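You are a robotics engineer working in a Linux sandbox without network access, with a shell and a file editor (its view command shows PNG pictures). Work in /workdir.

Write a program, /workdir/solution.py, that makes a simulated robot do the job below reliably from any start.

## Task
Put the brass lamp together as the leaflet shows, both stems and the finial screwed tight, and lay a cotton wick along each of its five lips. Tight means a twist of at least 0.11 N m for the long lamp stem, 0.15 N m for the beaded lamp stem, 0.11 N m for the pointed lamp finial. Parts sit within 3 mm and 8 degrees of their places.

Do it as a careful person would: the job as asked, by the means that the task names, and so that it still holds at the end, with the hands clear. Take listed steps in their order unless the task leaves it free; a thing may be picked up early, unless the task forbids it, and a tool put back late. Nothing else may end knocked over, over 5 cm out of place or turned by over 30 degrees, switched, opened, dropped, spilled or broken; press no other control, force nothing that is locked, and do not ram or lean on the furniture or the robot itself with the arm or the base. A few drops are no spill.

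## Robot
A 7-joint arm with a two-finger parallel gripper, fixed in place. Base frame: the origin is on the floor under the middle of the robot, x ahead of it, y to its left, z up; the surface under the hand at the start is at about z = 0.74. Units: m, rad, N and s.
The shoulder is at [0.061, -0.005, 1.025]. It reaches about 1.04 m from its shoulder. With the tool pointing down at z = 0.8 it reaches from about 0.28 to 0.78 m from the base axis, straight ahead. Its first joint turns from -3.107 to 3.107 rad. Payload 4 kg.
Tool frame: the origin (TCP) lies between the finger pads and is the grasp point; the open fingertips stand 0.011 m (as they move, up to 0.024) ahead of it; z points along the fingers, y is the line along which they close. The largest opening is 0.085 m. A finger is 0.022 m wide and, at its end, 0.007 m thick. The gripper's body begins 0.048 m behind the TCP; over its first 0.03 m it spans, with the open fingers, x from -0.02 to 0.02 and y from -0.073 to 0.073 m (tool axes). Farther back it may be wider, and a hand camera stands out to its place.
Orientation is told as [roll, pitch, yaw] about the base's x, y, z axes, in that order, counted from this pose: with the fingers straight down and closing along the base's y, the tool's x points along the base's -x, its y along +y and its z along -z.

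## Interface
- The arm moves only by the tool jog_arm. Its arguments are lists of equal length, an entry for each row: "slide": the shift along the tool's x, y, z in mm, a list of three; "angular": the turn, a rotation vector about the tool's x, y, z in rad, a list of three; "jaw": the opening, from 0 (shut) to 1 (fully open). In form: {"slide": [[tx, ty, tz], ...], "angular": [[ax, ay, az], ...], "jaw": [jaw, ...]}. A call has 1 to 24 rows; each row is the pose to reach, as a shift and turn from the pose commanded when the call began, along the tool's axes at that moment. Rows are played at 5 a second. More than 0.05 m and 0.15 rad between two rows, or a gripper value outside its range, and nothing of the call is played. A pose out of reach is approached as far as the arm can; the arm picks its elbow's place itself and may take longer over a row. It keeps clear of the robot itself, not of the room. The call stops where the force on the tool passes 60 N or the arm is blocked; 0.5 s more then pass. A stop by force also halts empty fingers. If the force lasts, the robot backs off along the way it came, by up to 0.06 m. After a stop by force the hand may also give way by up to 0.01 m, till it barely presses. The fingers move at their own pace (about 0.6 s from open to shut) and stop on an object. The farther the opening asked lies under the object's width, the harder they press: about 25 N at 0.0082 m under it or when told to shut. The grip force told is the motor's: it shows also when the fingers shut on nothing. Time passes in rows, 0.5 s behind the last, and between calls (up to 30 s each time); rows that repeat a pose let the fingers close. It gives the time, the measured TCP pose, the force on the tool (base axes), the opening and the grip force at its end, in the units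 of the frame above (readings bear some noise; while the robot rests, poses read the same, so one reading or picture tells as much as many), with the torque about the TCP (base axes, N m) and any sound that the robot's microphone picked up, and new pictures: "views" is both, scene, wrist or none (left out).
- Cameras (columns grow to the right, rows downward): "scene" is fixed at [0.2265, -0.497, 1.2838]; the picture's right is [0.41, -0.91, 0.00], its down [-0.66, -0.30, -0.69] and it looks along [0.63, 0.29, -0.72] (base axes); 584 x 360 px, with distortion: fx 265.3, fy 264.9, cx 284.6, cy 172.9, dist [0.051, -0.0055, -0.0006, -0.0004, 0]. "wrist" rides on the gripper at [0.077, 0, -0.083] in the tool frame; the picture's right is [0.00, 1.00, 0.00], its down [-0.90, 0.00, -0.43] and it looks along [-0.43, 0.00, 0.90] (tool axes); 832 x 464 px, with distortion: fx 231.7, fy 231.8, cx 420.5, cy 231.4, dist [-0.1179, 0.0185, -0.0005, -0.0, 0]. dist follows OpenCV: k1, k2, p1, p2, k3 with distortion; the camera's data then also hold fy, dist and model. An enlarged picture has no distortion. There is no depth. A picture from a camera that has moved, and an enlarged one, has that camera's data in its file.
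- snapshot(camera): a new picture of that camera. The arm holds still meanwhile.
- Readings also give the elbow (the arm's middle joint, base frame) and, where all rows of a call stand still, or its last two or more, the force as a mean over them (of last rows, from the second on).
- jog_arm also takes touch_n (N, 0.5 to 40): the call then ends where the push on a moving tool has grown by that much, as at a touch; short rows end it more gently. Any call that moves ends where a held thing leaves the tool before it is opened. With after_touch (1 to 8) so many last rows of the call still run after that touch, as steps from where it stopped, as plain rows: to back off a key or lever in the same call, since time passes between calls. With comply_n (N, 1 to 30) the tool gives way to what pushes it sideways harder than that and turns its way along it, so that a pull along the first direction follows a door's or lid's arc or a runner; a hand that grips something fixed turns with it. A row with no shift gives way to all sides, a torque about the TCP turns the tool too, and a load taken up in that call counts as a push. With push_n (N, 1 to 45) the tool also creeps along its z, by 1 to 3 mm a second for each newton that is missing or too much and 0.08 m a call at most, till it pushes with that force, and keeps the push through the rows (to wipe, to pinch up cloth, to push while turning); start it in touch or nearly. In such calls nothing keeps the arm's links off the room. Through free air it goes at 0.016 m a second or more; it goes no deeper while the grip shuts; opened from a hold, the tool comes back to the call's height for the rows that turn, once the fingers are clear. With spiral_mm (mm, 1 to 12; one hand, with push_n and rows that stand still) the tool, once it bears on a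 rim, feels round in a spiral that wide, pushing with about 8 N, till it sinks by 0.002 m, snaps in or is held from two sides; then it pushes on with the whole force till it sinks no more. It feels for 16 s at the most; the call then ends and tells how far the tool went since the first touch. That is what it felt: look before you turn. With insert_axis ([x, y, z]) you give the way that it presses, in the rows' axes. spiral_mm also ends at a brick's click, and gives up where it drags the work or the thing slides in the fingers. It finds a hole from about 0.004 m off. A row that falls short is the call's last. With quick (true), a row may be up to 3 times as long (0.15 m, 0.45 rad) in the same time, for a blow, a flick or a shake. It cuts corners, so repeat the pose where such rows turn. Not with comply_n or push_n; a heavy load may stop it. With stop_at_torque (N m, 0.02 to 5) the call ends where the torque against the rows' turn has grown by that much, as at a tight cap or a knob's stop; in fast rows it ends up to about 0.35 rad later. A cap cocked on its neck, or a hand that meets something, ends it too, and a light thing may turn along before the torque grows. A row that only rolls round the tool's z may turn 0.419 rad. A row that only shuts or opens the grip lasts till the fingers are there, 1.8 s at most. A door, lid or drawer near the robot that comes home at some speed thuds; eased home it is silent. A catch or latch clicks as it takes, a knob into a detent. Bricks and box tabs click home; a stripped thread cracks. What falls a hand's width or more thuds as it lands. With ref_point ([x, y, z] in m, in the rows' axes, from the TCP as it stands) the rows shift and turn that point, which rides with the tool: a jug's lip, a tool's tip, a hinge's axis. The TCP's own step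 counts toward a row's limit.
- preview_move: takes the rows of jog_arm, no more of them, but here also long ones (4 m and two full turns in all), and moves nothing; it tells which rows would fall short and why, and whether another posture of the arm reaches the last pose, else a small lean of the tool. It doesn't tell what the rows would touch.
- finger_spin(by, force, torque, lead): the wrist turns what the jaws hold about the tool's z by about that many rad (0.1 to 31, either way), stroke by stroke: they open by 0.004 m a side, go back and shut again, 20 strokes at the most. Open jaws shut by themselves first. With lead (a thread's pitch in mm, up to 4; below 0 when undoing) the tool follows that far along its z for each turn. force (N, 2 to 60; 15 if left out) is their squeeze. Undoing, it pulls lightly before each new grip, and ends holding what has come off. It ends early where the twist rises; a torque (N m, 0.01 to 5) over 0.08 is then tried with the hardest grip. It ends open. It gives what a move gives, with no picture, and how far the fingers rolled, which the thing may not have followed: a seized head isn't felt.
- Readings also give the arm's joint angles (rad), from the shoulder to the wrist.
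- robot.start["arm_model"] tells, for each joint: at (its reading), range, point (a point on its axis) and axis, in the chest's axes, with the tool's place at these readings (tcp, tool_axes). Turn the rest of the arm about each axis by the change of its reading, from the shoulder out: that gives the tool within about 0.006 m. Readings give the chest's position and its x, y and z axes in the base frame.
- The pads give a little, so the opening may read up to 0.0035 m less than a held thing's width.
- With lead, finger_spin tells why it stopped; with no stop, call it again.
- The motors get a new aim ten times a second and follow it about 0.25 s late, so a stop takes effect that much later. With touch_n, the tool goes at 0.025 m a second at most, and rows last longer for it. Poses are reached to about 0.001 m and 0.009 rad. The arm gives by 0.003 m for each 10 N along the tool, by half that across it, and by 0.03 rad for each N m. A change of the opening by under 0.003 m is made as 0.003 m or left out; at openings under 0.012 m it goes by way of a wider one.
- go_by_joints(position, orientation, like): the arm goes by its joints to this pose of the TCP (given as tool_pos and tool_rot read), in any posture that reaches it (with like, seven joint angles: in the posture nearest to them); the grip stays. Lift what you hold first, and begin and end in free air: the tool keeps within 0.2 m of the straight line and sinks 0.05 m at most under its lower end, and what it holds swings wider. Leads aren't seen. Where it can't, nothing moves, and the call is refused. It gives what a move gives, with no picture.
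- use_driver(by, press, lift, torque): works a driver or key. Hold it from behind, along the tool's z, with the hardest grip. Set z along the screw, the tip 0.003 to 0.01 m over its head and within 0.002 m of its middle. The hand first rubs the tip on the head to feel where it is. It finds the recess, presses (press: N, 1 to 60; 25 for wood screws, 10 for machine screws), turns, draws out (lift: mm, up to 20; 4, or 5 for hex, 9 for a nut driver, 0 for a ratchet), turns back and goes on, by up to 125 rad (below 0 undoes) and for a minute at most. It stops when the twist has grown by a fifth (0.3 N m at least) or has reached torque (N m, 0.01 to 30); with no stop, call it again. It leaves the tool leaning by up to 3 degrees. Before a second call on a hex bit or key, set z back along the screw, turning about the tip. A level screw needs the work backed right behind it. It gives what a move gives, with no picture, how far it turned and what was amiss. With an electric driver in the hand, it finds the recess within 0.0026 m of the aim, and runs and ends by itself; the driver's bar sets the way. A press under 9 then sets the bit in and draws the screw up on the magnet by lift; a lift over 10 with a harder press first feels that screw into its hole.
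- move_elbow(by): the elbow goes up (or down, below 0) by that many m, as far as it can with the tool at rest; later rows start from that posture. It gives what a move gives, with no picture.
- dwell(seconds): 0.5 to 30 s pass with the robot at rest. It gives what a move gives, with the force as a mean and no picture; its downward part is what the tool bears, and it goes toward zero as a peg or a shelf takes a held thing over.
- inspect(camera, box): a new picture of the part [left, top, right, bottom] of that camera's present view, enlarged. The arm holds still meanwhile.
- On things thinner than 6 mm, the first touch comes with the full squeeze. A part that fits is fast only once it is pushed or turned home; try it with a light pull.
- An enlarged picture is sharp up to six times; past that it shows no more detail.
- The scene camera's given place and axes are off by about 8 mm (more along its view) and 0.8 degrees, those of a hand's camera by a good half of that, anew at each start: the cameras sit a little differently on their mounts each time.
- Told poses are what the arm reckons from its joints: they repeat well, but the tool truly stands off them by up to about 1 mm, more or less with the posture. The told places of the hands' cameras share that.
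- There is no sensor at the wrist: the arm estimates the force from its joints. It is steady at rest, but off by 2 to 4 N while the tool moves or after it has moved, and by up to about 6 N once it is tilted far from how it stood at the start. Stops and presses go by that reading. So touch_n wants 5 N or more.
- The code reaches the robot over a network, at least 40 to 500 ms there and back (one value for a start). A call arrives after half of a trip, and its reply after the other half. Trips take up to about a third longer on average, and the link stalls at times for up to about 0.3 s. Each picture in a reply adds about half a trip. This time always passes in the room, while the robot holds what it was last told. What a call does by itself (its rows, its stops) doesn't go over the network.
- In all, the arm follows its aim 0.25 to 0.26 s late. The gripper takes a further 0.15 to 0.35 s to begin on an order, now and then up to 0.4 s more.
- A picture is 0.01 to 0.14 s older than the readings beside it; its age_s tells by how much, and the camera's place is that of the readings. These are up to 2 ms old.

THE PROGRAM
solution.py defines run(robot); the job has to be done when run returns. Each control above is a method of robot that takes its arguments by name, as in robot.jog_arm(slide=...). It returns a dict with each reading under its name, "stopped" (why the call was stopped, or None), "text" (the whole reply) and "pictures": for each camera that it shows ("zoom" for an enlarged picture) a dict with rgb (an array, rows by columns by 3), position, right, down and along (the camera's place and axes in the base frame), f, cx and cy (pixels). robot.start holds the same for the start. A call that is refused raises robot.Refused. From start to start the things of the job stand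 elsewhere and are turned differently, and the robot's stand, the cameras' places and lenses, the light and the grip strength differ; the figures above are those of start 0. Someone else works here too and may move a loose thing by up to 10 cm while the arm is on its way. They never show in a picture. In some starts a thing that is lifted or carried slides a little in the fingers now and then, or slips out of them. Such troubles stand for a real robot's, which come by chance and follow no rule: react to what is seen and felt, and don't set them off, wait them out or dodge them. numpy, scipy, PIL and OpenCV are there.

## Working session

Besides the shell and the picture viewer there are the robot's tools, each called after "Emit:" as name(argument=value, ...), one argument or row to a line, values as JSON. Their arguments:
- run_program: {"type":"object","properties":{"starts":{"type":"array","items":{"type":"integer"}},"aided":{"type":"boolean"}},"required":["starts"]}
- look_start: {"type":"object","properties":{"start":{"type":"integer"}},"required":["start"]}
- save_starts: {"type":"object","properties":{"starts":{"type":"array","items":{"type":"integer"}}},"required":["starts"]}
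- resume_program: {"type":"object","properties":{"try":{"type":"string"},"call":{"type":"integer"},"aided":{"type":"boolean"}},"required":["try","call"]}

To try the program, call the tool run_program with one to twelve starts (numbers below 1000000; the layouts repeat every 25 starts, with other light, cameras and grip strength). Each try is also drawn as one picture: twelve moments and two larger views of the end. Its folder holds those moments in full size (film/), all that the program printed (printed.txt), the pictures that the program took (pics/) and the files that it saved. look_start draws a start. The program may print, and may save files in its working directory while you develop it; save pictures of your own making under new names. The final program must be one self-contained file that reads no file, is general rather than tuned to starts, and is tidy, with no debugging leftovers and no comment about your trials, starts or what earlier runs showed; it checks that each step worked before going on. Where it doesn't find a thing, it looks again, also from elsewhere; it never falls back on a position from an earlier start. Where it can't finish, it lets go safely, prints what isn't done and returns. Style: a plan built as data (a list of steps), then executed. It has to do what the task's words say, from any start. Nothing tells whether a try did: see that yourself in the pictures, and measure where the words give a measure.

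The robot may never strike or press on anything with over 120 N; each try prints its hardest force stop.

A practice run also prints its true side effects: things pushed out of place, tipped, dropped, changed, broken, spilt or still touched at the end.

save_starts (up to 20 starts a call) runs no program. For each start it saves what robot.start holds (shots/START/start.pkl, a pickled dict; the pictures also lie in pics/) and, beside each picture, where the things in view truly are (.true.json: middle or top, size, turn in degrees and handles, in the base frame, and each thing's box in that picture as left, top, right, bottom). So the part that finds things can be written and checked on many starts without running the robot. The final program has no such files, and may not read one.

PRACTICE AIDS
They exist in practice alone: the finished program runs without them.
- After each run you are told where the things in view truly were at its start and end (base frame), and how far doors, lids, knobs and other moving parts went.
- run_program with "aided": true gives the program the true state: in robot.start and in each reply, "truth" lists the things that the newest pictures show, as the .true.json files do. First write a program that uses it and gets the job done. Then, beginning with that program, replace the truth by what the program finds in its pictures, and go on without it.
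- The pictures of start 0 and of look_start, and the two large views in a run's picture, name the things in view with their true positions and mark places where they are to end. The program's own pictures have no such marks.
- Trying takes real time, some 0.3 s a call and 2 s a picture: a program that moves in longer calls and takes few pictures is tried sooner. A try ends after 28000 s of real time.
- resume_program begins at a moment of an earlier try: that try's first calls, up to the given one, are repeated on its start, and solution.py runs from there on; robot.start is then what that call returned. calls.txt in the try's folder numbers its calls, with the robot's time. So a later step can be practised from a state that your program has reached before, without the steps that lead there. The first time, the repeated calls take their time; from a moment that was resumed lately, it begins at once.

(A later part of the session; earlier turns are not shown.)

```bash
cd /workdir; cat dev/p2_arm.py; cat dev/dbg.py; cat dev/ws.py; cat dev/ev.sh
```

```text
# ---------------------------------------------------------------- the arm

FULL_OPENING = 0.085
UPPER_ARM, FOREARM, WRIST_LENGTH = 0.42, 0.314, 0.31
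WRIST_REACH, WRIST_BEND = 0.715, 1.96
ELBOW_UP = [0, 0.3, 0, 1.4, 0, 1.4, 0]


class Trouble(Exception):
    """A step did not come out as it should."""


def hand_pose(position, yaw, lean=(0.0, 0.0, 0.0)):
    """The tool with its fingers down; at yaw 0 its camera is on the side of -x."""
    return Pose(position, turn(lean) @ turn(yaw * UP) @ FINGERS_DOWN)


def yaw_and_lean(hand):
    lean = turn_onto(-UP, hand.axis)
    return Pose(hand.p, lean.T @ hand.R @ FINGERS_DOWN).yaw, turn_vector(lean)


class Arm:
    """Moves the tool to poses in the base frame and takes the hand camera's pictures."""

    def __init__(self, robot):
        self.robot = robot
        self.mount = Pose([0, 0, 0])
        self.shoulder = np.add(robot.start['chest position'], robot.start['arm_model']['point'][1])
        self.note(robot.start)
        self.aim, self.opening = self.hand, min(self.width, FULL_OPENING)
        self.lens = View(robot.start['pictures']['wrist'])
        self.bracket = self.hand.inverse() @ self.lens.told
        pixels = self.lens.colours[::4, ::4].reshape(-1, 3)
        plain = pixels[(pixels.min(1) > 0.75 * pixels.max(1)) & (pixels.min(1) > 30)]
        self.grey = np.median(plain / plain[:, 1:2], axis=0) if len(plain) else np.ones(3)

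    def note(self, reply):
        self.reply = reply
        self.hand = Pose(reply['tool_pos'], Rotation.from_euler('xyz', reply['tool_rot']).as_matrix() @ FINGERS_DOWN)
        self.width, self.force = reply['width'], np.array(reply.get('mean force', reply['wrist_force']))
        return reply

    def bearing(self, position):
        return np.arctan2(*(position - self.shoulder)[1::-1])

    def wrist_angle(self, hand):
        """About where the last joint stands at this pose."""
        return wrap(yaw_and_lean(hand)[0] - self.bearing(hand.p) - np.pi)

    def stretch(self, hand):
        return np.linalg.norm(hand.p - WRIST_LENGTH * hand.axis - self.shoulder)

    def wrist_joints(self, hand):
        """The angles of the last three joints at this pose, with the elbow up."""
        to_wrist, length = unit(hand.p - WRIST_LENGTH * hand.axis - self.shoulder), self.stretch(hand)
        droop = np.arccos(np.clip((length ** 2 + FOREARM ** 2 - UPPER_ARM ** 2) / (2 * length * FOREARM), -1, 1))
        level = unit(np.cross(UP, to_wrist))
        forearm = turn(level * droop) @ to_wrist
        hinge = unit(np.cross(forearm, hand.axis))
        return (np.arctan2(np.cross(hinge, level) @ forearm, level @ hinge), np.arccos(np.clip(forearm @ hand.axis, -1, 1)),
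                np.arctan2(hinge @ hand.R[:, 0], -hinge @ hand.R[:, 1]))

    def overreach(self, hand):
        """Grows from 0 where the arm is near its full stretch or its wrist is bent as far as it goes."""
        return 300 * max(self.stretch(hand) - WRIST_REACH, 0) + 20 * max(self.wrist_joints(hand)[1] - WRIST_BEND, 0)

    def strain(self, hand):
        """A cost that grows where the arm overreaches, is folded up, or has its wrist straight or twisted to a limit."""
        swivel, bend, roll = np.abs(self.wrist_joints(hand))
        return (self.overreach(hand) + 100 * max(0.36 - self.stretch(hand), 0) + 10 * max(0.3 - bend, 0)
                + 5 * max(swivel - 1.3, 0) + 5 * max(max(roll, abs(self.wrist_angle(hand))) - 2.5, 0))

    def drawn_in(self, hand):
        """The pose, brought as much nearer to the robot as the arm makes it necessary."""
        for _ in range(100):
            if not self.overreach(hand):
                break
            hand = hand.shifted(-3 * MM * heading(self.bearing(hand.p)))
        return hand

    def play(self, poses, **options):
        """Runs through the poses; tells whether a touch or a stop ended that early."""
        while poses:
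            rows, poses = poses[:21], poses[21:]
            steps = [self.aim.inverse() @ pose for pose in rows]
            reply = self.note(self.robot.jog_arm(
                slide=[(step.p / MM).tolist() for step in steps],
                angular=[turn_vector(step.R).tolist() for step in steps],
                jaw=[self.opening / FULL_OPENING] * len(rows), views='none', **options))
            if reply['stopped'] or 'out of reach' in reply['text']:
                self.aim = self.hand
                return True
            self.aim = rows[-1]
        return False

    def line(self, start, goal, pace, wrist):
        """Poses from start, where the last joint is at wrist, straight to goal, easing in and out."""
        (yaw, lean), (_, goal_lean) = yaw_and_lean(start), yaw_and_lean(goal)
        here = wrist + wrap(self.wrist_angle(start) - wrist)
        swing = self.wrist_angle(goal) - here + self.bearing(goal.p) - self.bearing(start.p)
        if abs(wrap(swing)) < 0.3 and abs(here + wrap(swing)) < 3.5:
            swing = wrap(swing)
        rows = max(np.linalg.norm(goal.p - start.p) / pace, np.hypot(swing, np.linalg.norm(goal_lean - lean)) / 0.125)
        speeds = np.array([1.0] if rows <= 0.5 else [0.5] + [1.0] * int(np.ceil(rows - 1)) + [0.5])
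        poses = [hand_pose(start.p + s * (goal.p - start.p), yaw + s * swing, lean + s * (goal_lean - lean))
                 for s in np.cumsum(speeds) / speeds.sum()]
        return poses, here + swing - self.bearing(goal.p) + self.bearing(start.p)

    def move(self, *goals, pace=0.04, opening=None, rest=3, **options):
        """Goes straight from goal to goal; tells whether it was stopped on the way."""
        self.opening = self.opening if opening is None else opening
        poses, start, wrist = [], self.aim, self.reply['joint angles'][6]
        for goal in goals:
            part, wrist = self.line(start, goal, pace, wrist)
            poses, start = poses + part, goal
        return self.play(poses + poses[-1:] * rest, **options)

    def go(self, *goals, **options):
        """A move through free air; it also takes up half of what the arm stands off its aim."""
        off = self.aim.inverse() @ self.hand
        self.aim = self.aim @ Pose(off.p / 2, turn(turn_vector(off.R) / 2))
        if self.move(*goals, **options):
            raise Trouble(self.reply['stopped'] or 'a pose is out of reach')

    def settle(self, goal, point=(0, 0, 0)):
        """Goes to a near goal until the point (tool frame) is as close to its place as the arm can bring it."""
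        for tolerance in np.array([0.3, 0.4, 0.5, 0.6, 0.7]) * MM:
            if (np.linalg.norm(self.hand.apply(point) - goal.apply(point)) < tolerance
                    and np.linalg.norm(turn_vector(self.hand.R @ goal.R.T)) < 0.012):
                break
            self.go(goal, pace=0.02)

    def feel(self, shift, force, pace=2 * MM):
        """Shifts the tool until it touches something; tells whether it did."""
        return self.move(self.aim.shifted(shift), pace=pace, rest=0, touch_n=force)

    def feel_to(self, goal, beyond=0.0, force=6, pace=2 * MM):
        """Feels its way to the goal or a little beyond; a touch well before it has to be felt again, more firmly."""
        way = unit(goal.p - self.aim.p)
        for push in (force, force + 4):
            touched = self.feel(way * ((goal.p - self.aim.p) @ way + beyond), push, pace)
            if not touched or (goal.p - self.hand.p) @ way < 2.5 * MM:
                return True
        return False

    def untangle(self, position):
        """Brings the elbow up and the wrist the right way round again, if they are not, on the way to the position."""
        joints = self.reply['joint angles']
        if joints[5] < 0 or abs(joints[2]) > 1.2:
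            self.note(self.robot.go_by_joints(position=position, orientation=[0, 0, np.pi], like=ELBOW_UP))
            self.aim = self.hand

    def jaws(self, opening):
        self.opening = opening
        self.play([self.aim] * 4)

    def view(self, picture):
        """The picture, placed by the tool's reading so that what it shows lies in the tool's own reckoning."""
        view = View(picture, self.hand, self.width, self.grey)
        view.told.p = self.hand.p + view.told.R @ self.bracket.R.T @ self.bracket.p
        view.camera = view.told @ self.mount
        return view

    def look(self):
        return self.view(self.robot.snapshot(camera='wrist')['pictures']['wrist'])

    def framing(self, hand, opening):
        """The hand camera as it would stand at that pose."""
        frame = copy.copy(self.lens)
        frame.camera, frame.hand, frame.width = hand @ self.bracket @ self.mount, hand, opening
        return frame

    def zoom(self, points):
        """An enlarged picture that takes in the points."""
        frame = self.framing(self.hand, self.width)
        pixels = frame.project(points)
        low, high = pixels.min(0), pixels.max(0)
        half = frame.size * np.clip(np.max((high - low + 16) / frame.size), 1 / 6, 0.7) / 2
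        middle = np.clip((low + high) / 2, half, frame.size - half)
        box = [int(v) for v in np.r_[middle - half, middle + half]]
        view = self.view(self.robot.inspect(camera='wrist', box=box)['pictures']['zoom'])
        view.distance = view.camera.p[2] - points[:, 2].mean()
        return view


# ================= DEBUG TAIL (not part of the final program)
import time as _time, pickle as _pickle, sys as _sys
np.set_printoptions(suppress=True, precision=2, linewidth=200)
_LOG = open('dbg.txt', 'w'); _N = [0]; _TRUTH = {}; _JOB = [None]; _VIEWS = []
_NAMES = {'lamp': 'lamp foot', 'long stem': 'long lamp stem', 'ring': 'lamp ring', 'beaded stem': 'beaded lamp stem', 'dish': 'round drip dish', 'bowl': 'star oil bowl', 'finial': 'pointed lamp finial'}
def _log(*a): print(f'[{_N[0]}]', *a, file=_LOG, flush=True)
def _shape_name(s): return next((k for k, v in globals().items() if v is s and k.isupper()), 'LAMP%d' % len(getattr(s, 'members', [])))
_LAST = {}; _REL = [None]; _T0 = [0]
def _watch(n, r):
    job = _JOB[0]; T = [t for t in r.get('truth', []) if 'centre' in t]
    if job is None or not T: return
    hand = Pose(r['tool_pos'], Rotation.from_euler('xyz', r['tool_rot']).as_matrix() @ FINGERS_DOWN) if 'tool_pos' in r else job.arm.hand
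    near = None
    if job.held:
        key = _NAMES.get(job.held, 'cotton wick'); c = [t for t in T if t['name'] == key]
        if c and job.arm.opening == 0 and r.get('width', 0) < job.arm.width + 0.003:
            near = min(c, key=lambda t: np.linalg.norm(hand.p - t['centre'])); rel = hand.inverse().apply(near['centre']) * 1000
            if _REL[0] is None or np.linalg.norm(rel - _REL[0]) > 2.0:
                _log('   INHAND' if _REL[0] is None else '   SLID', key, rel, 'tilt', near.get('tilt'), 'by', rel - (rel if _REL[0] is None else _REL[0]), 'z %.0f' % (hand.p[2] * 1000), 'dt %.1f' % (job.arm.reply['t'] - _T0[0])); _REL[0] = rel
    else: _REL[0] = None; _T0[0] = r.get('t', _T0[0])
    for t in T:
        if t['name'] == 'cotton wick' or 'napkin' in t['name']: continue
        c = np.array(t['centre']); old = _LAST.get(t['name']); _LAST[t['name']] = None if t is near else c
        if old is not None and t is not near and np.linalg.norm(c - old) > 0.008: _log('   MOVED', t['name'], old * 1000, c * 1000, 'tilt', t.get('tilt'), 'hand', hand.p * 1000)
class _Spy:
    def __init__(self, robot): self._r = robot; self.start = robot.start; self.Refused = robot.Refused
    def __getattr__(self, n):
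        f = getattr(self._r, n)
        def g(**k):
            r = f(**k); _N[0] += 1
            if n in ('snapshot', 'inspect'):
                _TRUTH.clear(); _TRUTH['all'] = r.get('truth', [])
            _watch(n, r)
            if r.get('stopped') or n == 'finger_spin' or 'out of reach' in r['text'] or 'sound' in r['text']:
                _log(n, 'STOP', str(r.get('stopped'))[:70], {a: r[a] for a in r if a in ('t', 'tool_pos', 'width', 'wrist_force', 'fingers rolled', 'strokes', 'sound', 'sounds')}, ('REACH ' + ' | '.join(l[:260] for l in r['text'].splitlines() if 'reach' in l) + str(r['joint angles']) + str(r['elbow']) + str(r['tool_rot'])) if 'out of reach' in r['text'] else '')
            return r
        return g
def _draw(view, shape, pose, screens=()):
    im = view.rgb.copy(); p, px, n = outline(view, shape, pose, screens)
    if len(p):
        sp = max(1.5, (0.35 if shape.colour == 'brass' else 1.2) * MM * view.scale(pose.p)); d, w = view.edges(px, n, sp, shape.colour)
        for q, dd, ww in zip(px, d, w): cv2.circle(im, (int(q[0] * 16), int(q[1] * 16)), 20, (0, 255, 255) if abs(dd) < sp / 2 and ww > 0.3 else (255, 0, 255), -1, cv2.LINE_AA, 4)
    return im
_fit0 = fit; _FITS = []
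def fit(views, shape, pose, spread, search=2 * MM, screens=(), *a, **k):
    f = _fit0(views, shape, pose, spread, search, screens, *a, **k); _FITS.append((f, views[0], shape, screens)); return f
def _report(tag):
    if not _FITS: return
    f, view, shape, screens = max(_FITS, key=lambda e: (e[0].quality - 0.35) * e[0].count); n = len(_FITS); _FITS.clear()
    mid = f.pose.apply(UP * shape.height / 2) if not isinstance(shape, Stack) else f.pose.apply(UP * 0.025)
    T = [t for t in _TRUTH.get('all', []) if 'centre' in t]
    t = min(T, key=lambda t: np.linalg.norm(mid - t['centre'])) if T else None
    _log(f'{tag} {_shape_name(shape)} q{f.quality:.2f} n{f.count} x{n}', f.pose.p * 1000, 'tilt %.1f' % np.degrees(f.pose.tilt), *((t['name'].split()[-1], (mid - t['centre']) * 1000, t.get('tilt')) if t else ()))
    cv2.imwrite(f'd{_N[0]:03d}_{tag}.jpg', _draw(view, shape, f.pose, screens)[::-1, ::-1, ::-1])
def _wrap(cls, name, after=None):
    f = getattr(cls, name)
    def g(self, *a, **k):
        _FITS.clear()
        try: return f(self, *a, **k)
        except Trouble as e: _log('TROUBLE', name, e); raise
        finally:
            _report(name)
            if after: after(self)
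    setattr(cls, name, g)
for _n in ('identify', 'sight', 'measure', 'sight_lamp'):
    if hasattr(Job, _n): _wrap(Job, _n)
_wrap(Job, 'check_hold', lambda j: j.held and _log('   hold', j.hold.p * 1000, 'axis', j.hold.axis * 57.3, 'w', j.arm.width))
_on0 = Job.on_stud
def _on(self, name):
    r = _on0(self, name); _report('on_stud'); _log('   on_stud', name, None if r is None else r.p * 1000); return r
Job.on_stud = _on
_settle0 = Arm.settle
def _settle(self, goal, *a):
    n = _N[0]; _settle0(self, goal, *a); m = self.hand.inverse() @ goal
    if np.linalg.norm(m.p) > 0.7 * MM: _log('settle', _N[0] - n, m.p * 1000, turn_vector(m.R) * 57.3)
Arm.settle = _settle
def _state(job): return dict(shapes={k: ([(_shape_name(s), p.p, p.R) for s, p in v.members] if isinstance(v, Stack) else _shape_name(v)) for k, v in job.shapes.items()}, places={k: (v.p, v.R) for k, v in job.places.items()}, mount=(job.arm.mount.p, job.arm.mount.R), table=job.table, back=job.back, laid=job.laid, call=_N[0], start={k: v for k, v in job.robot.start.items() if k != 'truth'})
def _step(k, text, step):
    def g(job, *a):
        _JOB[0] = job; _log('=====', k, text, 't', job.arm.reply['t'], 'cpu %.0f' % _time.process_time(), 'q', np.array(job.arm.reply['joint angles']))
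        if not job.held: _pickle.dump(_state(job), open(f'state{k}.pkl', 'wb'))
        try: step(job, *a)
        except Trouble as e: _log('TROUBLE', text, e); raise
        if k == 1: _log('mount', job.arm.mount.p * 1000, turn_vector(job.arm.mount.R) * 57.3, job.places['lamp'].p * 1000)
        if k == 0: _log({n: (p.p * 1000).round().tolist() for n, p in job.places.items()})
        _pickle.dump(_state(job), open(f'state{k + 1}.pkl', 'wb'))
    return g
PLAN = [(t, _step(k, t, s), a) for k, (t, s, a) in enumerate(PLAN)]
_run0 = run
def run(robot):
    import io, contextlib
    out = io.StringIO()
    with contextlib.redirect_stdout(out): _run0(_Spy(robot))
    lines = out.getvalue().splitlines(); _log('END', lines); print(len(lines), 'troubles;', lines[-1][:90] if lines else '')
_jaws0 = Arm.jaws
def _jaws(self, o):
    _jaws0(self, o); _log('   jaws %.1f -> %.1f' % (o * 1000, self.width * 1000), self.hand.p * 1000)
Arm.jaws = _jaws
_in0 = Job.in_lip
def _true_off(job, number):
    lip = job.lip(number); T = _TRUTH.get('all', [])
    foot = [t for t in T if t['name'] == 'star oil bowl']; W = [np.array(t['centre']) for t in T if t['name'] == 'cotton wick']
    if not W: return None
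    w = min(W, key=lambda w: np.linalg.norm(w - lip.p)); return lip.inverse().apply(w) * 1000
def _in(self, number):
    r = _in0(self, number); _report('in_lip')
    _log('wick', number, *((r.apply(WICK.middle) * 1000, r.axis * 57.3) if r is not None else ('NONE',)), 'true', _true_off(self, number)); return r
Job.in_lip = _in
if hasattr(Job, 'check_wick_hold'):
    _cw0 = Job.check_wick_hold
    def _cw(self):
        _FITS.clear(); h0 = self.hold; b = self.hold.apply(WICK.middle) * 1000; r = _cw0(self); v = _FITS[0][1]; _pickle.dump(dict(rgb=v.rgb, cam=(v.camera.p, v.camera.R), focal=v.focal, centre=v.centre, hand=(v.hand.p, v.hand.R), width=v.width, grey=self.arm.grey, distance=v.distance, hold=(h0.p, h0.R)), open(f'hold{_N[0]}.pkl', 'wb')); _report('wickhold'); r = r or self.hold
        _log('   wickhold', b, r.apply(WICK.middle) * 1000, r.axis * 57.3)
    Job.check_wick_hold = _cw
_lg0 = Job.let_go
def _lg(self, gap):
    if self.held.startswith('wick') and self.arm.hand.p[2] > 0.95:
        n = min(range(5), key=lambda n: np.linalg.norm(self.lip(n).p - self.arm.hand.p)); rel = self.lip(n).inverse() @ self.arm.hand @ self.hold
        _log('RELEASE', n, rel.apply(WICK.middle) * 1000, rel.axis * 57.3, 'roll %.1f' % (57.3 * self.arm.hand.R[2, 1]))
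    _lg0(self, gap)
Job.let_go = _lg
import sys,re,numpy as np
num=lambda s:[float(x) for x in re.findall(r'-?\d+\.?\d*',s)]
for r in sys.argv[1:]:
    rel={};first={};last={};n={}
    for l in open(f'/workdir/runs/{r}/dbg.txt'):
        m=re.match(r'\[\d+\] RELEASE (\d) (.*)',l)
        if m: rel[int(m[1])]=num(m[2]); first.pop(int(m[1]),0)
        m=re.match(r'\[\d+\] wick (\d) (\[.*)',l)
        if m: v=num(m[2]); first.setdefault(int(m[1]),v); last[int(m[1])]=v
    print(r[4:],' | '.join('%d: r%4.1f,%4.1f f%4.1f,%4.1f e%4.1f,%4.1f,%2.0f'%(k,*rel.get(k,[9,9])[:2],*first[k][:2],*last[k][:2],last[k][4]) for k in (2,3,1,4,0) if k in last))
#!/bin/bash
# events of runs
for r in "$@"; do echo "--- $r"; grep -E "\] wick [0-9]|TROUBLE|SLID|MOVED|INJECT|left the|REACH" /workdir/runs/$r/dbg.txt | grep -v injected | awk '{k=$1 " " $2; if ($2=="TROUBLE" && k==last) next; last=k; print}' | sed -E 's/ +/ /g; s/stopped in row//; s/; the commanded pose.*//; s/\[ /[/g; s/(\.[0-9])[0-9]/\1/g' | cut -c1-${W:-130}; done
```

```bash
cd /workdir; cat dev/p1_vision.py
```

```text
import copy
import itertools
from collections import namedtuple

import cv2
import numpy as np
from scipy.ndimage import gaussian_filter1d
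from scipy.spatial import ConvexHull, cKDTree
from scipy.spatial.transform import Rotation

MM = 0.001
UP = np.array([0.0, 0.0, 1.0])
TABLE = 0.74
LYING = 0.7
FINGERS_DOWN = np.diag([-1.0, 1.0, -1.0])


# ---------------------------------------------------------------- geometry

def turn(vector):
    return cv2.Rodrigues(np.asarray(vector, float))[0]


def turn_vector(matrix):
    return Rotation.from_matrix(matrix).as_rotvec()


def unit(v):
    return v / np.maximum(np.linalg.norm(v, axis=-1, keepdims=True), 1e-12)


def turn_onto(a, b):
    """The smallest rotation that takes direction a to direction b."""
    cross = np.cross(a, b)
    if np.linalg.norm(cross) < 1e-9 and a @ b < 0:
        return turn(np.pi * unit(np.cross(a, [0.6, 0.8, 0.0])))
    return turn(unit(cross) * np.arctan2(np.linalg.norm(cross), a @ b))


def wrap(angle, period=2 * np.pi):
    return (angle + period / 2) % period - period / 2


def heading(angle):
    return np.array([np.cos(angle), np.sin(angle), 0.0])


def flat(v):
    return np.array([v[0], v[1], 0.0])


def crossing(eye, point, other_eye, other_point):
    """Where the ray from the eye through the point comes nearest to the other ray."""
    shares = np.linalg.lstsq(np.c_[point - eye, other_eye - other_point], other_eye - eye, rcond=None)[0]
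    return eye + shares[0] * (point - eye)


class Pose:
    def __init__(self, p, R=None):
        self.p = np.array(p, float)
        self.R = np.eye(3) if R is None else np.array(R, float)

    def __matmul__(self, other):
        return Pose(self.p + self.R @ other.p, self.R @ other.R)

    def inverse(self):
        return Pose(-self.R.T @ self.p, self.R.T)

    def apply(self, points):
        return np.asarray(points) @ self.R.T + self.p

    def shifted(self, shift):
        return Pose(self.p + shift, self.R)

    @property
    def axis(self):
        return self.R[:, 2]

    @property
    def tilt(self):
        return np.arccos(np.clip(self.R[2, 2], -1, 1))

    @property
    def yaw(self):
        return np.arctan2(self.R[1, 0], self.R[0, 0])


def finger_reach(width):
    """How far the fingertips stand ahead of the TCP at this opening."""
    link = 57.15 * MM
    return 24 * MM - link + np.sqrt(link ** 2 - (width / 2 - 6 * MM) ** 2)


# ---------------------------------------------------------------- shapes

class Turned:
    """A turned body: (radius, height) in mm from its underside outward and up, with its sharp creases."""
    CELL = 0.2 * MM
    period = 0.0

    def __init__(self, profile, creases=(), colour='brass'):
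        self.profile = np.array(profile, float) * MM
        self.creases, self.colour = set(creases), colour
        self.radius, self.height = self.profile.max(0)
        solid = np.zeros((int(self.height / self.CELL) + 3, int(self.radius / self.CELL) + 3), np.uint8)
        cv2.fillPoly(solid, [np.round(self.profile / self.CELL).astype(np.int32)], 1)
        self.solid = cv2.erode(solid, np.ones((5, 5), np.uint8))
        self.middle = UP * self.CELL * np.average(np.arange(len(solid)), weights=solid @ np.arange(solid.shape[1]))
        a = np.linspace(0, 2 * np.pi, 20, endpoint=False)
        rings = [np.c_[r * np.cos(a), r * np.sin(a), np.full(len(a), z)] for r, z in self.profile]
        self.patches = [np.vstack(pair) for pair in zip(rings, rings[1:])]

    def stances(self):
        """The poses in which the body can rest on the plane z = 0, with its middle over the origin."""
        section = np.vstack([self.profile, self.profile * [-1, 1]])
        hull = ConvexHull(section)
        for (a, b), (out, up, level) in zip(section[hull.simplices], hull.equations):
            share = (self.middle[::2] - a) @ (b - a) / ((b - a) @ (b - a))
            if out > -1e-6 and up < 0.9 and 0 < share < 1 and np.linalg.norm(b - a) > 6 * MM:
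                R = turn_onto(np.array([out, 0, up]), -UP)
                pose = Pose(-flat(R @ self.middle) - level * UP, R)
                count = 1 if abs(out) < 1e-6 else 24
                yield from (Pose([0, 0, 0], turn(UP * 2 * np.pi * k / count)) @ pose for k in range(count))

    def hides(self, points, eye):
        """Which points (body frame) the body covers from the eye."""
        ray = unit(eye - points)
        steps = np.arange(1 * MM, np.hypot(2 * self.radius, self.height), 1 * MM)
        nearest = -np.sum((points - [0, 0, self.height / 2]) * ray, 1)
        begin = np.maximum(nearest - np.hypot(self.radius, self.height / 2), 0)
        q = points[:, None] + ray[:, None] * (begin[:, None] + steps)[..., None]
        i = np.round(q[..., 2] / self.CELL).astype(int)
        j = np.round(np.hypot(q[..., 0], q[..., 1]) / self.CELL).astype(int)
        within = (i >= 0) & (i < self.solid.shape[0]) & (j < self.solid.shape[1])
        return (self.solid[i * within, j * within] * within).any(1)

    def contour(self, eye):
        """Points and tangents (body frame) of the edges that show from the eye."""
        rz, reach, side = self.profile, np.hypot(eye[0], eye[1]), np.arctan2(eye[1], eye[0])
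        along = np.diff(rz, axis=0)
        normal = unit(np.c_[along[:, 1], -along[:, 0]])
        points, tangents = [], []

        def facing(k, angles):
            return normal[k, 0] * (reach * np.cos(angles - side) - rz[k, 0]) + normal[k, 1] * (eye[2] - rz[k, 1]) > 0

        for k in range(1, len(rz) - 1):
            r, z = rz[k]
            if r < 2.5 * MM or along[k - 1, 0] * along[k, 1] - along[k - 1, 1] * along[k, 0] <= 0:
                continue
            angles = np.linspace(0, 2 * np.pi, int(16 + r / (0.45 * MM)), endpoint=False)
            below, above = facing(k - 1, angles), facing(k, angles)
            a = angles[below | above if k in self.creases else below != above]
            points.append(np.c_[r * np.cos(a), r * np.sin(a), np.full(len(a), z)])
            tangents.append(np.c_[-np.sin(a), np.cos(a), np.zeros(len(a))])
        for k in range(len(along)):
            count = int(np.linalg.norm(along[k]) / (1.8 * MM))
            if count == 0 or normal[k, 0] < 0.1:
                continue
            cosine = (normal[k, 0] * rz[k, 0] - normal[k, 1] * (eye[2] - rz[k, 1])) / (normal[k, 0] * reach + 1e-12)
            if abs(cosine) > 0.98:
                continue
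            r, z = (rz[k] + along[k] * (np.arange(count)[:, None] + 0.5) / count).T
            for a in side + np.arccos(cosine) * np.array([-1, 1]):
                points.append(np.c_[r * np.cos(a), r * np.sin(a), z])
                tangents.append(np.tile(unit(along[k, 0] * heading(a) + along[k, 1] * UP), (count, 1)))
        points, tangents = np.vstack(points), np.vstack(tangents)
        shown = ~self.hides(points, eye)
        return points[shown], tangents[shown]


class Star:
    """A lipped bowl round a turned hub; its rim is (degrees from a lip, radius, height) in mm, a lip along x."""
    colour = 'brass'
    period = 2 * np.pi / 5

    def __init__(self, rim, hub):
        self.table, self.hub = np.array(rim, float).T * [[np.pi / 180], [MM], [MM]], hub
        self.rim = self.rim_at(np.linspace(0, 2 * np.pi, 240, endpoint=False))
        self.radius, self.height, self.middle = self.table[1].max(), hub.height, hub.middle
        corners = self.rim[::4]
        self.patches = hub.patches + [np.array([[0, 0, 0], a, b]) for a, b in zip(corners, np.roll(corners, 1, 0))]

    def rim_at(self, angles):
        r, z = (np.interp(np.abs(wrap(angles, self.period)), self.table[0], row) for row in self.table[1:])
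        return np.c_[r * np.cos(angles), r * np.sin(angles), z]

    def stances(self):
        return (Pose([0, 0, 0], turn(UP * self.period * k / 12)) for k in range(12))

    def hides(self, points, eye):
        rise = eye[2] - points[:, 2]
        share = (self.rim[:, 2].mean() - points[:, 2]) / np.where(np.abs(rise) < 1e-6, 1e-6, rise)
        x, y, _ = (points + (eye - points) * share[:, None]).T
        covered = np.hypot(x, y) < np.hypot(*self.rim_at(np.arctan2(y, x)).T[:2]) + 2 * MM
        return self.hub.hides(points, eye) | (covered & (share > 0) & (share < 1) & ((points[:, 2] < 1 * MM) | (rise < 0)))

    def contour(self, eye):
        points, tangents = self.hub.contour(eye)
        shown, clear = ~self.hides(points, eye), ~self.hub.hides(self.rim, eye)
        along = unit(np.roll(self.rim, -1, 0) - np.roll(self.rim, 1, 0))
        return np.vstack([points[shown], self.rim[clear]]), np.vstack([tangents[shown], along[clear]])


class Stack:
    """Shapes, each at its pose, that stand as one thing."""
    colour = 'brass'

    def __init__(self, members):
        self.members = list(members)
        self.period = max(shape.period for shape, _ in self.members)
        self.patches = [pose.apply(patch) for shape, pose in self.members for patch in shape.patches]
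        self.radius = max(shape.radius for shape, _ in self.members)
        self.height = np.vstack(self.patches)[:, 2].max()
        self.middle = UP * self.height / 2

    def stances(self):
        count = 12 if self.period else 1
        return (Pose([0, 0, 0], turn(UP * self.period * k / count)) for k in range(count))

    def hides(self, points, eye):
        return screened(points, eye, self.members)

    def contour(self, eye):
        points, tangents = [], []
        for k, (shape, pose) in enumerate(self.members):
            p, t = shape.contour(pose.inverse().apply(eye))
            shown = ~screened(pose.apply(p), eye, self.members[:k] + self.members[k + 1:])
            points.append(pose.apply(p[shown]))
            tangents.append(t[shown] @ pose.R.T)
        return np.vstack(points), np.vstack(tangents)


def screened(points, eye, screens):
    """Which points are covered from the eye by any of the (shape, pose) screens."""
    covered = np.zeros(len(points), bool)
    for shape, pose in screens:
        back = pose.inverse()
        covered |= shape.hides(back.apply(points), back.apply(eye))
    return covered


# ---------------------------------------------------------------- pictures

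class View:
    """A picture with its camera; hand and width tell where the fingers are, grey what the colour cast is."""

    def __init__(self, picture, hand=None, width=0.085, grey=(1, 1, 1)):
        u, _, vt = np.linalg.svd(np.c_[picture['right'], picture['down'], picture['along']])
        self.camera = self.told = Pose(picture['position'], u @ vt)
        self.hand, self.width = hand, width
        self.distance = max(self.camera.p[2] - TABLE, 0.1)
        self.focal = np.array([picture['f'], picture.get('fy', picture['f'])])
        self.centre = np.array([picture['cx'], picture['cy']])
        self.dist = np.array(picture.get('dist', np.zeros(5)), float)
        self.rgb = picture['rgb']
        self.size = np.array(self.rgb.shape[1::-1])
        self.colours = cv2.GaussianBlur((self.rgb / np.array(grey)).astype(np.float32), (0, 0), 0.7)
        self.maps = {}
        r, g, b = cv2.split(self.colours)
        self.channels = cv2.merge([0.2 * (r + g + b), g - b, r - g])
        self.grain = 1.0 + np.median(np.linalg.norm(self.channels[::4, 1::4] - self.channels[::4, ::4][:, :len(self.channels[0, 1::4])], axis=2))

    def project(self, points):
        q = (np.asarray(points) - self.camera.p) @ self.camera.R
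        depth = np.maximum(q[..., 2], 1e-3)
        x, y = q[..., 0] / depth, q[..., 1] / depth
        k1, k2, p1, p2, _ = self.dist
        r2 = np.minimum(x * x + y * y, 9.0)
        gain = 1 + k1 * r2 + k2 * r2 * r2
        return np.stack([x * gain + 2 * p1 * x * y + p2 * (r2 + 2 * x * x),
                         y * gain + p1 * (r2 + 2 * y * y) + 2 * p2 * x * y], -1) * self.focal + self.centre

    def on_plane(self, pixels, z):
        """Where the pixels' rays meet the level z."""
        K = np.array([[self.focal[0], 0, self.centre[0]], [0, self.focal[1], self.centre[1]], [0, 0, 1]])
        xy = cv2.undistortPointsIter(np.asarray(pixels, float).reshape(-1, 1, 2), K, self.dist, None, None, (3, 30, 1e-6))
        rays = np.c_[xy[:, 0], np.ones(len(xy))] @ self.camera.R.T
        return self.camera.p + rays * (z - self.camera.p[2]) / np.minimum(rays[:, 2:], -1e-3)

    def scale(self, point):
        """Pixels per metre near the point."""
        return self.focal[0] / np.linalg.norm(point - self.camera.p)

    def shows(self, points, margin=4):
        """Which points lie in the picture and are not behind the gripper."""
        pixels = self.project(points)
        shown = np.all((pixels > margin) & (pixels < self.size - margin), axis=-1)
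        shown &= (points - self.camera.p) @ self.camera.axis > 0.02
        if self.hand is not None:
            to_hand = self.hand.inverse()
            q, eye, tip = to_hand.apply(points), to_hand.apply(self.camera.p), finger_reach(self.width)
            for x in (12 * MM, 0.0, -12 * MM):
                share = (eye[0] - x) / np.maximum(eye[0] - q[:, 0], 1e-6)
                _, y, z = (eye + (q - eye) * share[:, None]).T
                beyond = np.abs(y) - self.width / 2
                finger = (z < tip + 1.5 * MM) & (beyond > -0.4 * MM) & (beyond < 9 * MM + 0.9 * (tip - z))
                gap = np.interp(z, [-50 * MM, tip - 42 * MM], [5 * MM, self.width / 2 + 2 * MM])
                knuckle = (z < tip - 42 * MM) & (np.abs(y) > gap) & (np.abs(y) < 0.08)
                shown &= ~((share < 1) & (finger | knuckle))
        return shown

    def likeness(self, colour):
        """How much each pixel looks like brass or like a strip of cotton, from 0 to 1."""
        if colour not in self.maps:
            r, g, b = cv2.split(self.colours)
            yellow = (g - b) / (g + 10)
            if colour == 'brass':
                hue = (g - b) / (np.maximum(r - b, 0) + 10)
                glare = 0.6 * (np.minimum(r, g) > 240)
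                like = np.maximum.reduce([(yellow - 0.3) / 0.2, (hue - 0.55) / 0.15 * (yellow > 0.15), glare])
            else:
                pale = np.minimum(r, b)
                size = min(5 + 2 * int(12 * MM * self.focal[0] / self.distance), 151)
                ground = cv2.medianBlur(np.minimum(pale, 255).astype(np.uint8), size)
                like = np.minimum(((pale - ground) / (pale + 25) - 0.08) / 0.12, (0.33 - np.abs(r - b) / (r + 10)) / 0.12)
            self.maps[colour] = np.clip(like, 0, 1).astype(np.float32)
        return self.maps[colour]

    def slopes(self, pixels, normals, span, colour):
        """Strength of the colour change across each edge point, every half pixel within the span."""
        channels = self.channels if colour == 'brass' else np.float32(25 * self.grain) * self.likeness(colour)
        steps = np.arange(-span - 1, span + 1.01, 0.5)
        sideways = np.c_[-normals[:, 1], normals[:, 0]]
        total = 0
        for aside in (-1.5, 0.0, 1.5):
            q = (pixels[:, None] + sideways[:, None] * aside + normals[:, None] * steps[:, None]).astype(np.float32)
            total = total + np.atleast_3d(cv2.remap(channels, q, None, cv2.INTER_LINEAR, borderMode=cv2.BORDER_REPLICATE))
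        return steps[1:-1], np.linalg.norm(total[:, 2:] - total[:, :-2], axis=2) / 3

    def edges(self, pixels, normals, span, colour='brass'):
        """For each point the distance along its normal to the likeliest edge, and a weight from 0 to 1."""
        steps, slope = self.slopes(pixels, normals, span, colour)
        inner = slope[:, 1:-1]
        peaks = (inner >= slope[:, 2:]) & (inner > slope[:, :-2])
        merit = np.sqrt(inner) * np.exp(-0.5 * (steps[1:-1] / (0.6 * span)) ** 2) * peaks
        best, rows = merit.argmax(1) + 1, np.arange(len(pixels))
        before, at, after = slope[rows, best - 1], slope[rows, best], slope[rows, best + 1]
        offset = steps[best] + np.clip(0.25 * (before - after) / np.minimum(before - 2 * at + after, -1e-6), -0.5, 0.5)
        return offset, np.clip(at / self.grain - 1, 0, 2) / 2 * peaks.any(1)


# ---------------------------------------------------------------- fitting shapes to pictures

def outline(view, shape, pose, screens=()):
    """The shape's edge points (body frame) that the view can show, with their pixels and normals."""
    points, tangents = shape.contour(pose.inverse().apply(view.camera.p))
    world = pose.apply(points)
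    shown = view.shows(world) & ~screened(world, view.camera.p, screens)
    points, tangents = points[shown], tangents[shown]
    pixels = view.project(pose.apply(points))
    along = unit(view.project(pose.apply(points + 0.2 * MM * tangents)) - pixels)
    return points, pixels, np.c_[along[:, 1], -along[:, 0]]


def nudged(pose, change, pivot):
    """The pose shifted by change[:3] and turned by change[3:] about its pivot (body frame)."""
    R = turn(change[3:]) @ pose.R
    return Pose(pose.apply(pivot) + change[:3] - R @ pivot, R)


def solve_step(slopes, misses, weights, offset, spread, softness):
    """A robust Gauss-Newton step; offset is the way gone from the prior, spread its standard deviation."""
    step, prior = np.zeros(len(spread)), 1 / np.maximum(spread, 1e-7) ** 2
    for _ in range(5):
        w = weights / (1 + ((misses - slopes @ step) / softness) ** 2) ** 2 / (4 + softness ** 2)
        step = np.linalg.solve(slopes.T @ (slopes * w[:, None]) + np.diag(prior), slopes.T @ (w * misses) - prior * offset)
    return step


Fit = namedtuple('Fit', 'pose quality count')
FAIR, SURE = 0.5, 0.75


def fit(views, shape, pose, spread, search=2 * MM, screens=(), pivot=None, axes=np.eye(3)):
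    """Draws the shape's edges onto those of the views. Quality is the share of them that is found there.

    Spread tells how far the pose may shift along the axes and turn about them, round the pivot."""
    pivot = shape.middle if pivot is None else pivot
    spread, change, basis = np.array(spread, float), np.zeros(6), np.kron(np.eye(2), axes)
    scale = views[0].scale(pose.p)
    finest = max(1.5, (0.35 * MM if shape.colour == 'brass' else 1.2 * MM) * scale)
    widest = max(finest, search * scale)
    for span in [widest] + [s for s in widest * 0.6 ** np.arange(8) if s > finest] + [finest] * 2:
        slopes, misses, weights = [], [], []
        now = nudged(pose, basis @ change, pivot)
        for view in views:
            points, pixels, normals = outline(view, shape, now, screens)
            if len(points) < 8:
                continue
            miss, weight = view.edges(pixels, normals, span, shape.colour)
            moved = [view.project(nudged(pose, basis @ (change + 1e-5 * e), pivot).apply(points)) for e in np.eye(6)]
            slopes.append(np.array([np.sum((m - pixels) * normals, 1) for m in moved]).T / 1e-5)
            misses.append(miss)
            weights.append(weight)
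        if not slopes:
            return Fit(pose, 0.0, 0)
        slopes, misses, weights = np.vstack(slopes), np.concatenate(misses), np.concatenate(weights)
        step = solve_step(slopes, misses, weights, change, spread, span / 2)
        change += step
    found = weights * (np.abs(misses - slopes @ step) < 0.5 * finest)
    return Fit(nudged(pose, basis @ change, pivot), found.sum() / max(len(found), 40), len(found))


def best_of(fits, enough=SURE):
    """The best of the fits, which are worked out only until one is plainly right."""
    best = None
    for one in fits:
        best = one if best is None or one.quality > best.quality else best
        if best.quality > enough:
            break
    return best


def calibrate(views, shape, pose, mount):
    """The camera's true place on its mount, from views of one upright thing, and that thing's fit in each."""
    spread = np.array([10 * MM] * 3 + [0.02] * 3 + [20 * MM] * 3)
    change = np.zeros(9)

    def state(c):
        return mount @ Pose(c[:3], turn(c[3:6])), pose.shifted(c[6:])

    seen = []
    for view, own in views:
        points, pixels, normals = outline(view, shape, own)
        miss, weight = view.edges(pixels, normals, 2.0)
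        seen.append((copy.copy(view), points @ own.R.T, pixels + normals * miss[:, None], normals, weight))

    def misses(c):
        trial_mount, trial_pose = state(c)
        out = []
        for view, points, pixels, normals, _ in seen:
            view.camera = view.told @ trial_mount
            out.append(np.sum((pixels - view.project(points + trial_pose.p)) * normals, 1))
        return np.concatenate(out)

    weights = np.concatenate([s[4] for s in seen])
    for softness in (30, 10, 3, 1.5, 1, 1):
        miss = misses(change)
        slopes = np.array([miss - misses(change + 1e-5 * e) for e in np.eye(9)]).T / 1e-5
        change += solve_step(slopes, miss, weights, change, spread, softness)
    return state(change)


def silhouette(view, shape, pose, zoom, margin):
    """The shape's filled picture at that zoom, and the view's pixel at its corner."""
    polygons = [view.project(pose.apply(patch)) * zoom for patch in shape.patches]
    corner = np.floor(np.vstack(polygons).min(0)) - margin
    size = np.minimum(np.vstack(polygons).max(0) - corner + margin + 2, 900).astype(int)
    mask = np.zeros(size[::-1], np.uint8)
    for polygon in polygons:
        cv2.fillConvexPoly(mask, cv2.convexHull(np.round((polygon - corner) * 16).astype(np.int32)), 1, cv2.LINE_8, 4)
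    return mask, corner


def overlap(view, shape, pose, reach):
    """Slides the shape's silhouette over the picture's colours; gives the best score (1 at most) and pose."""
    middle = pose.apply(shape.middle)
    zoom = min(2.0, np.clip(45 / shape.radius, 700, 1800) / view.scale(middle))
    band, slack = (int(np.ceil(d * zoom * view.scale(middle))) for d in (4 * MM, reach))
    inside, corner = silhouette(view, shape, pose, zoom, band)
    around = cv2.dilate(inside, cv2.getStructuringElement(cv2.MORPH_ELLIPSE, (2 * band + 1,) * 2)) - inside
    template = (inside / max(inside.sum(), 1) - around / max(around.sum(), 1)).astype(np.float32)
    size = tuple(int(n) + 2 * slack for n in inside.shape[::-1])
    region = cv2.warpAffine(view.likeness(shape.colour), np.c_[np.eye(2) * zoom, slack - corner], size, borderValue=0.4)
    _, score, _, best = cv2.minMaxLoc(cv2.matchTemplate(region, template, cv2.TM_CCORR))
    moved = view.on_plane(view.project(middle) + (np.array(best) - slack) / zoom, middle[2])[0]
    return score, pose.shifted(moved - middle)


def blobs(view, colour, level):
    """Points at that level for each patch of the colour that is of a size with the lamp's parts."""
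    mask = (view.likeness(colour) > 0.5).astype(np.uint8)
    if colour == 'brass':
        mask = cv2.morphologyEx(cv2.morphologyEx(mask, cv2.MORPH_CLOSE, np.ones((3, 3))), cv2.MORPH_OPEN, np.ones((3, 3)))
    count, labels = cv2.connectedComponents(mask)
    for label in np.flatnonzero(np.bincount(labels.ravel(), minlength=count)[1:] >= 15) + 1:
        pixels = np.argwhere(labels == label)[:, ::-1]
        points = view.on_plane(pixels[::1 + len(pixels) // 300], level)
        width, length = sorted(cv2.minAreaRect(points[:, :2].astype(np.float32))[1])
        sized = 15 * MM < width and length < 0.4 if colour == 'brass' else width < 14 * MM and 30 * MM < length < 60 * MM
        if sized and view.shows(points).mean() > 0.6:
            yield points


def triangulated(shape, near, pose, far, other):
    """Poses that agree with what each of two views makes of the shape: by its middle, and by its two ends."""
    middle, low, high = (crossing(near.camera.p, pose.apply(point), far.camera.p, other.apply(point))
                         for point in (shape.middle, 0 * UP, shape.height * UP))
    R = turn_onto(pose.axis, unit(high - low)) @ pose.R
    poses = [pose.shifted(middle - pose.apply(shape.middle)), Pose((low + high - R[:, 2] * shape.height) / 2, R)]
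    return poses[::-1] if pose.tilt > LYING else poses[:1]


def levelled(views, shape, found, screens=()):
    """The fit made plumb, if it nearly is and the pictures bear that out."""
    if found.pose.tilt > 0.05:
        return found
    start = nudged(found.pose, np.r_[0, 0, 0, turn_vector(turn_onto(found.pose.axis, UP))], shape.middle)
    plumb = fit(views, shape, start, [4 * MM] * 3 + [0, 0, 0.2], 1 * MM, screens)
    return plumb if plumb.quality > found.quality - 0.08 else found


def locate(view, shape, pose, reach, screens=()):
    """The fit of a thing that rests somewhere within reach of the pose, level or askew."""
    def fitted(start):
        return fit([view], shape, start, [4 * MM] * 3 + [0.1, 0.1, 0.2], 2.5 * MM, screens)

    def variants(pose):
        if pose.tilt > LYING:
            yield from (pose.shifted(slide * pose.axis) for slide in (4 * MM, -4 * MM))
            turns = [slope * unit(np.cross(pose.axis, UP)) for slope in (0.15, -0.15, 0.35, -0.35)] + [0.1 * UP, -0.1 * UP]
        else:
            turns = [0.25 * heading(k * np.pi / 4) for k in range(8) if shape.radius > shape.height]
        for change in [np.r_[rise * UP, 0, 0, 0] for rise in (4 * MM, -4 * MM)] + [np.r_[4 * MM * UP, one] for one in turns]:
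            yield overlap(view, shape, nudged(pose, change, shape.middle), 8 * MM)[1]

    slid = overlap(view, shape, overlap(view, shape, pose, reach)[1], 3 * MM)[1]
    found = best_of(map(fitted, itertools.chain([slid, pose], variants(slid))))
    if pose.tilt > LYING and 0.2 < found.quality < 0.6:
        found = best_of(itertools.chain([found], map(fitted, variants(found.pose))))
    return levelled([view], shape, found, screens)


def guesses(view, shape, points):
    """The shape's likeliest stances on the patch of colour at these points, with their scores, best first."""
    pixel, reach = view.project(points.mean(0)), np.ptp(points, axis=0).max() / 2 + 5 * MM
    ground, best = points[0, 2] - (3 * MM if shape.colour == 'cotton' else 11 * MM), {}
    lengthwise = np.linalg.svd(points - points.mean(0), full_matrices=False)[2][0] * (shape.colour == 'brass')
    for stance in shape.stances():
        pose = stance.shifted(flat(view.on_plane(pixel, ground + stance.apply(shape.middle)[2])[0]) + ground * UP)
        score, pose = overlap(view, shape, pose, min(reach, 0.08))
        kind = round(stance.tilt, 2), stance.axis @ lengthwise > 0.01
        best[kind] = max(best.get(kind, (-1, None)), (score, pose), key=lambda guess: guess[0])
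    return sorted((overlap(view, shape, pose, 4 * MM) for _, pose in best.values()), key=lambda guess: -guess[0])


def twist(view, shape, pose):
    """How plainly the cord's strands show along it: the share of its shading that repeats at their spacing."""
    along = np.arange(3 * MM, shape.height - 3 * MM, 0.4 * MM)
    pixels = view.project(pose.apply(along[:, None] * UP)).astype(np.float32)
    shade = np.log(cv2.remap(view.colours, pixels[None], None, cv2.INTER_LINEAR)[0].sum(1) + 20)
    shade -= gaussian_filter1d(shade, 6)
    waves = np.exp(2j * np.pi * along / (np.arange(5.5, 7.0, 0.1)[:, None] * MM))
    return 2 * np.max(np.abs(waves @ shade / len(along))) ** 2 / (shade.var() + 0.01 ** 2)


def believed(view, shape, found):
    return found.quality > FAIR and (shape.colour == 'brass' or twist(view, shape, found.pose) > 0.28)
```

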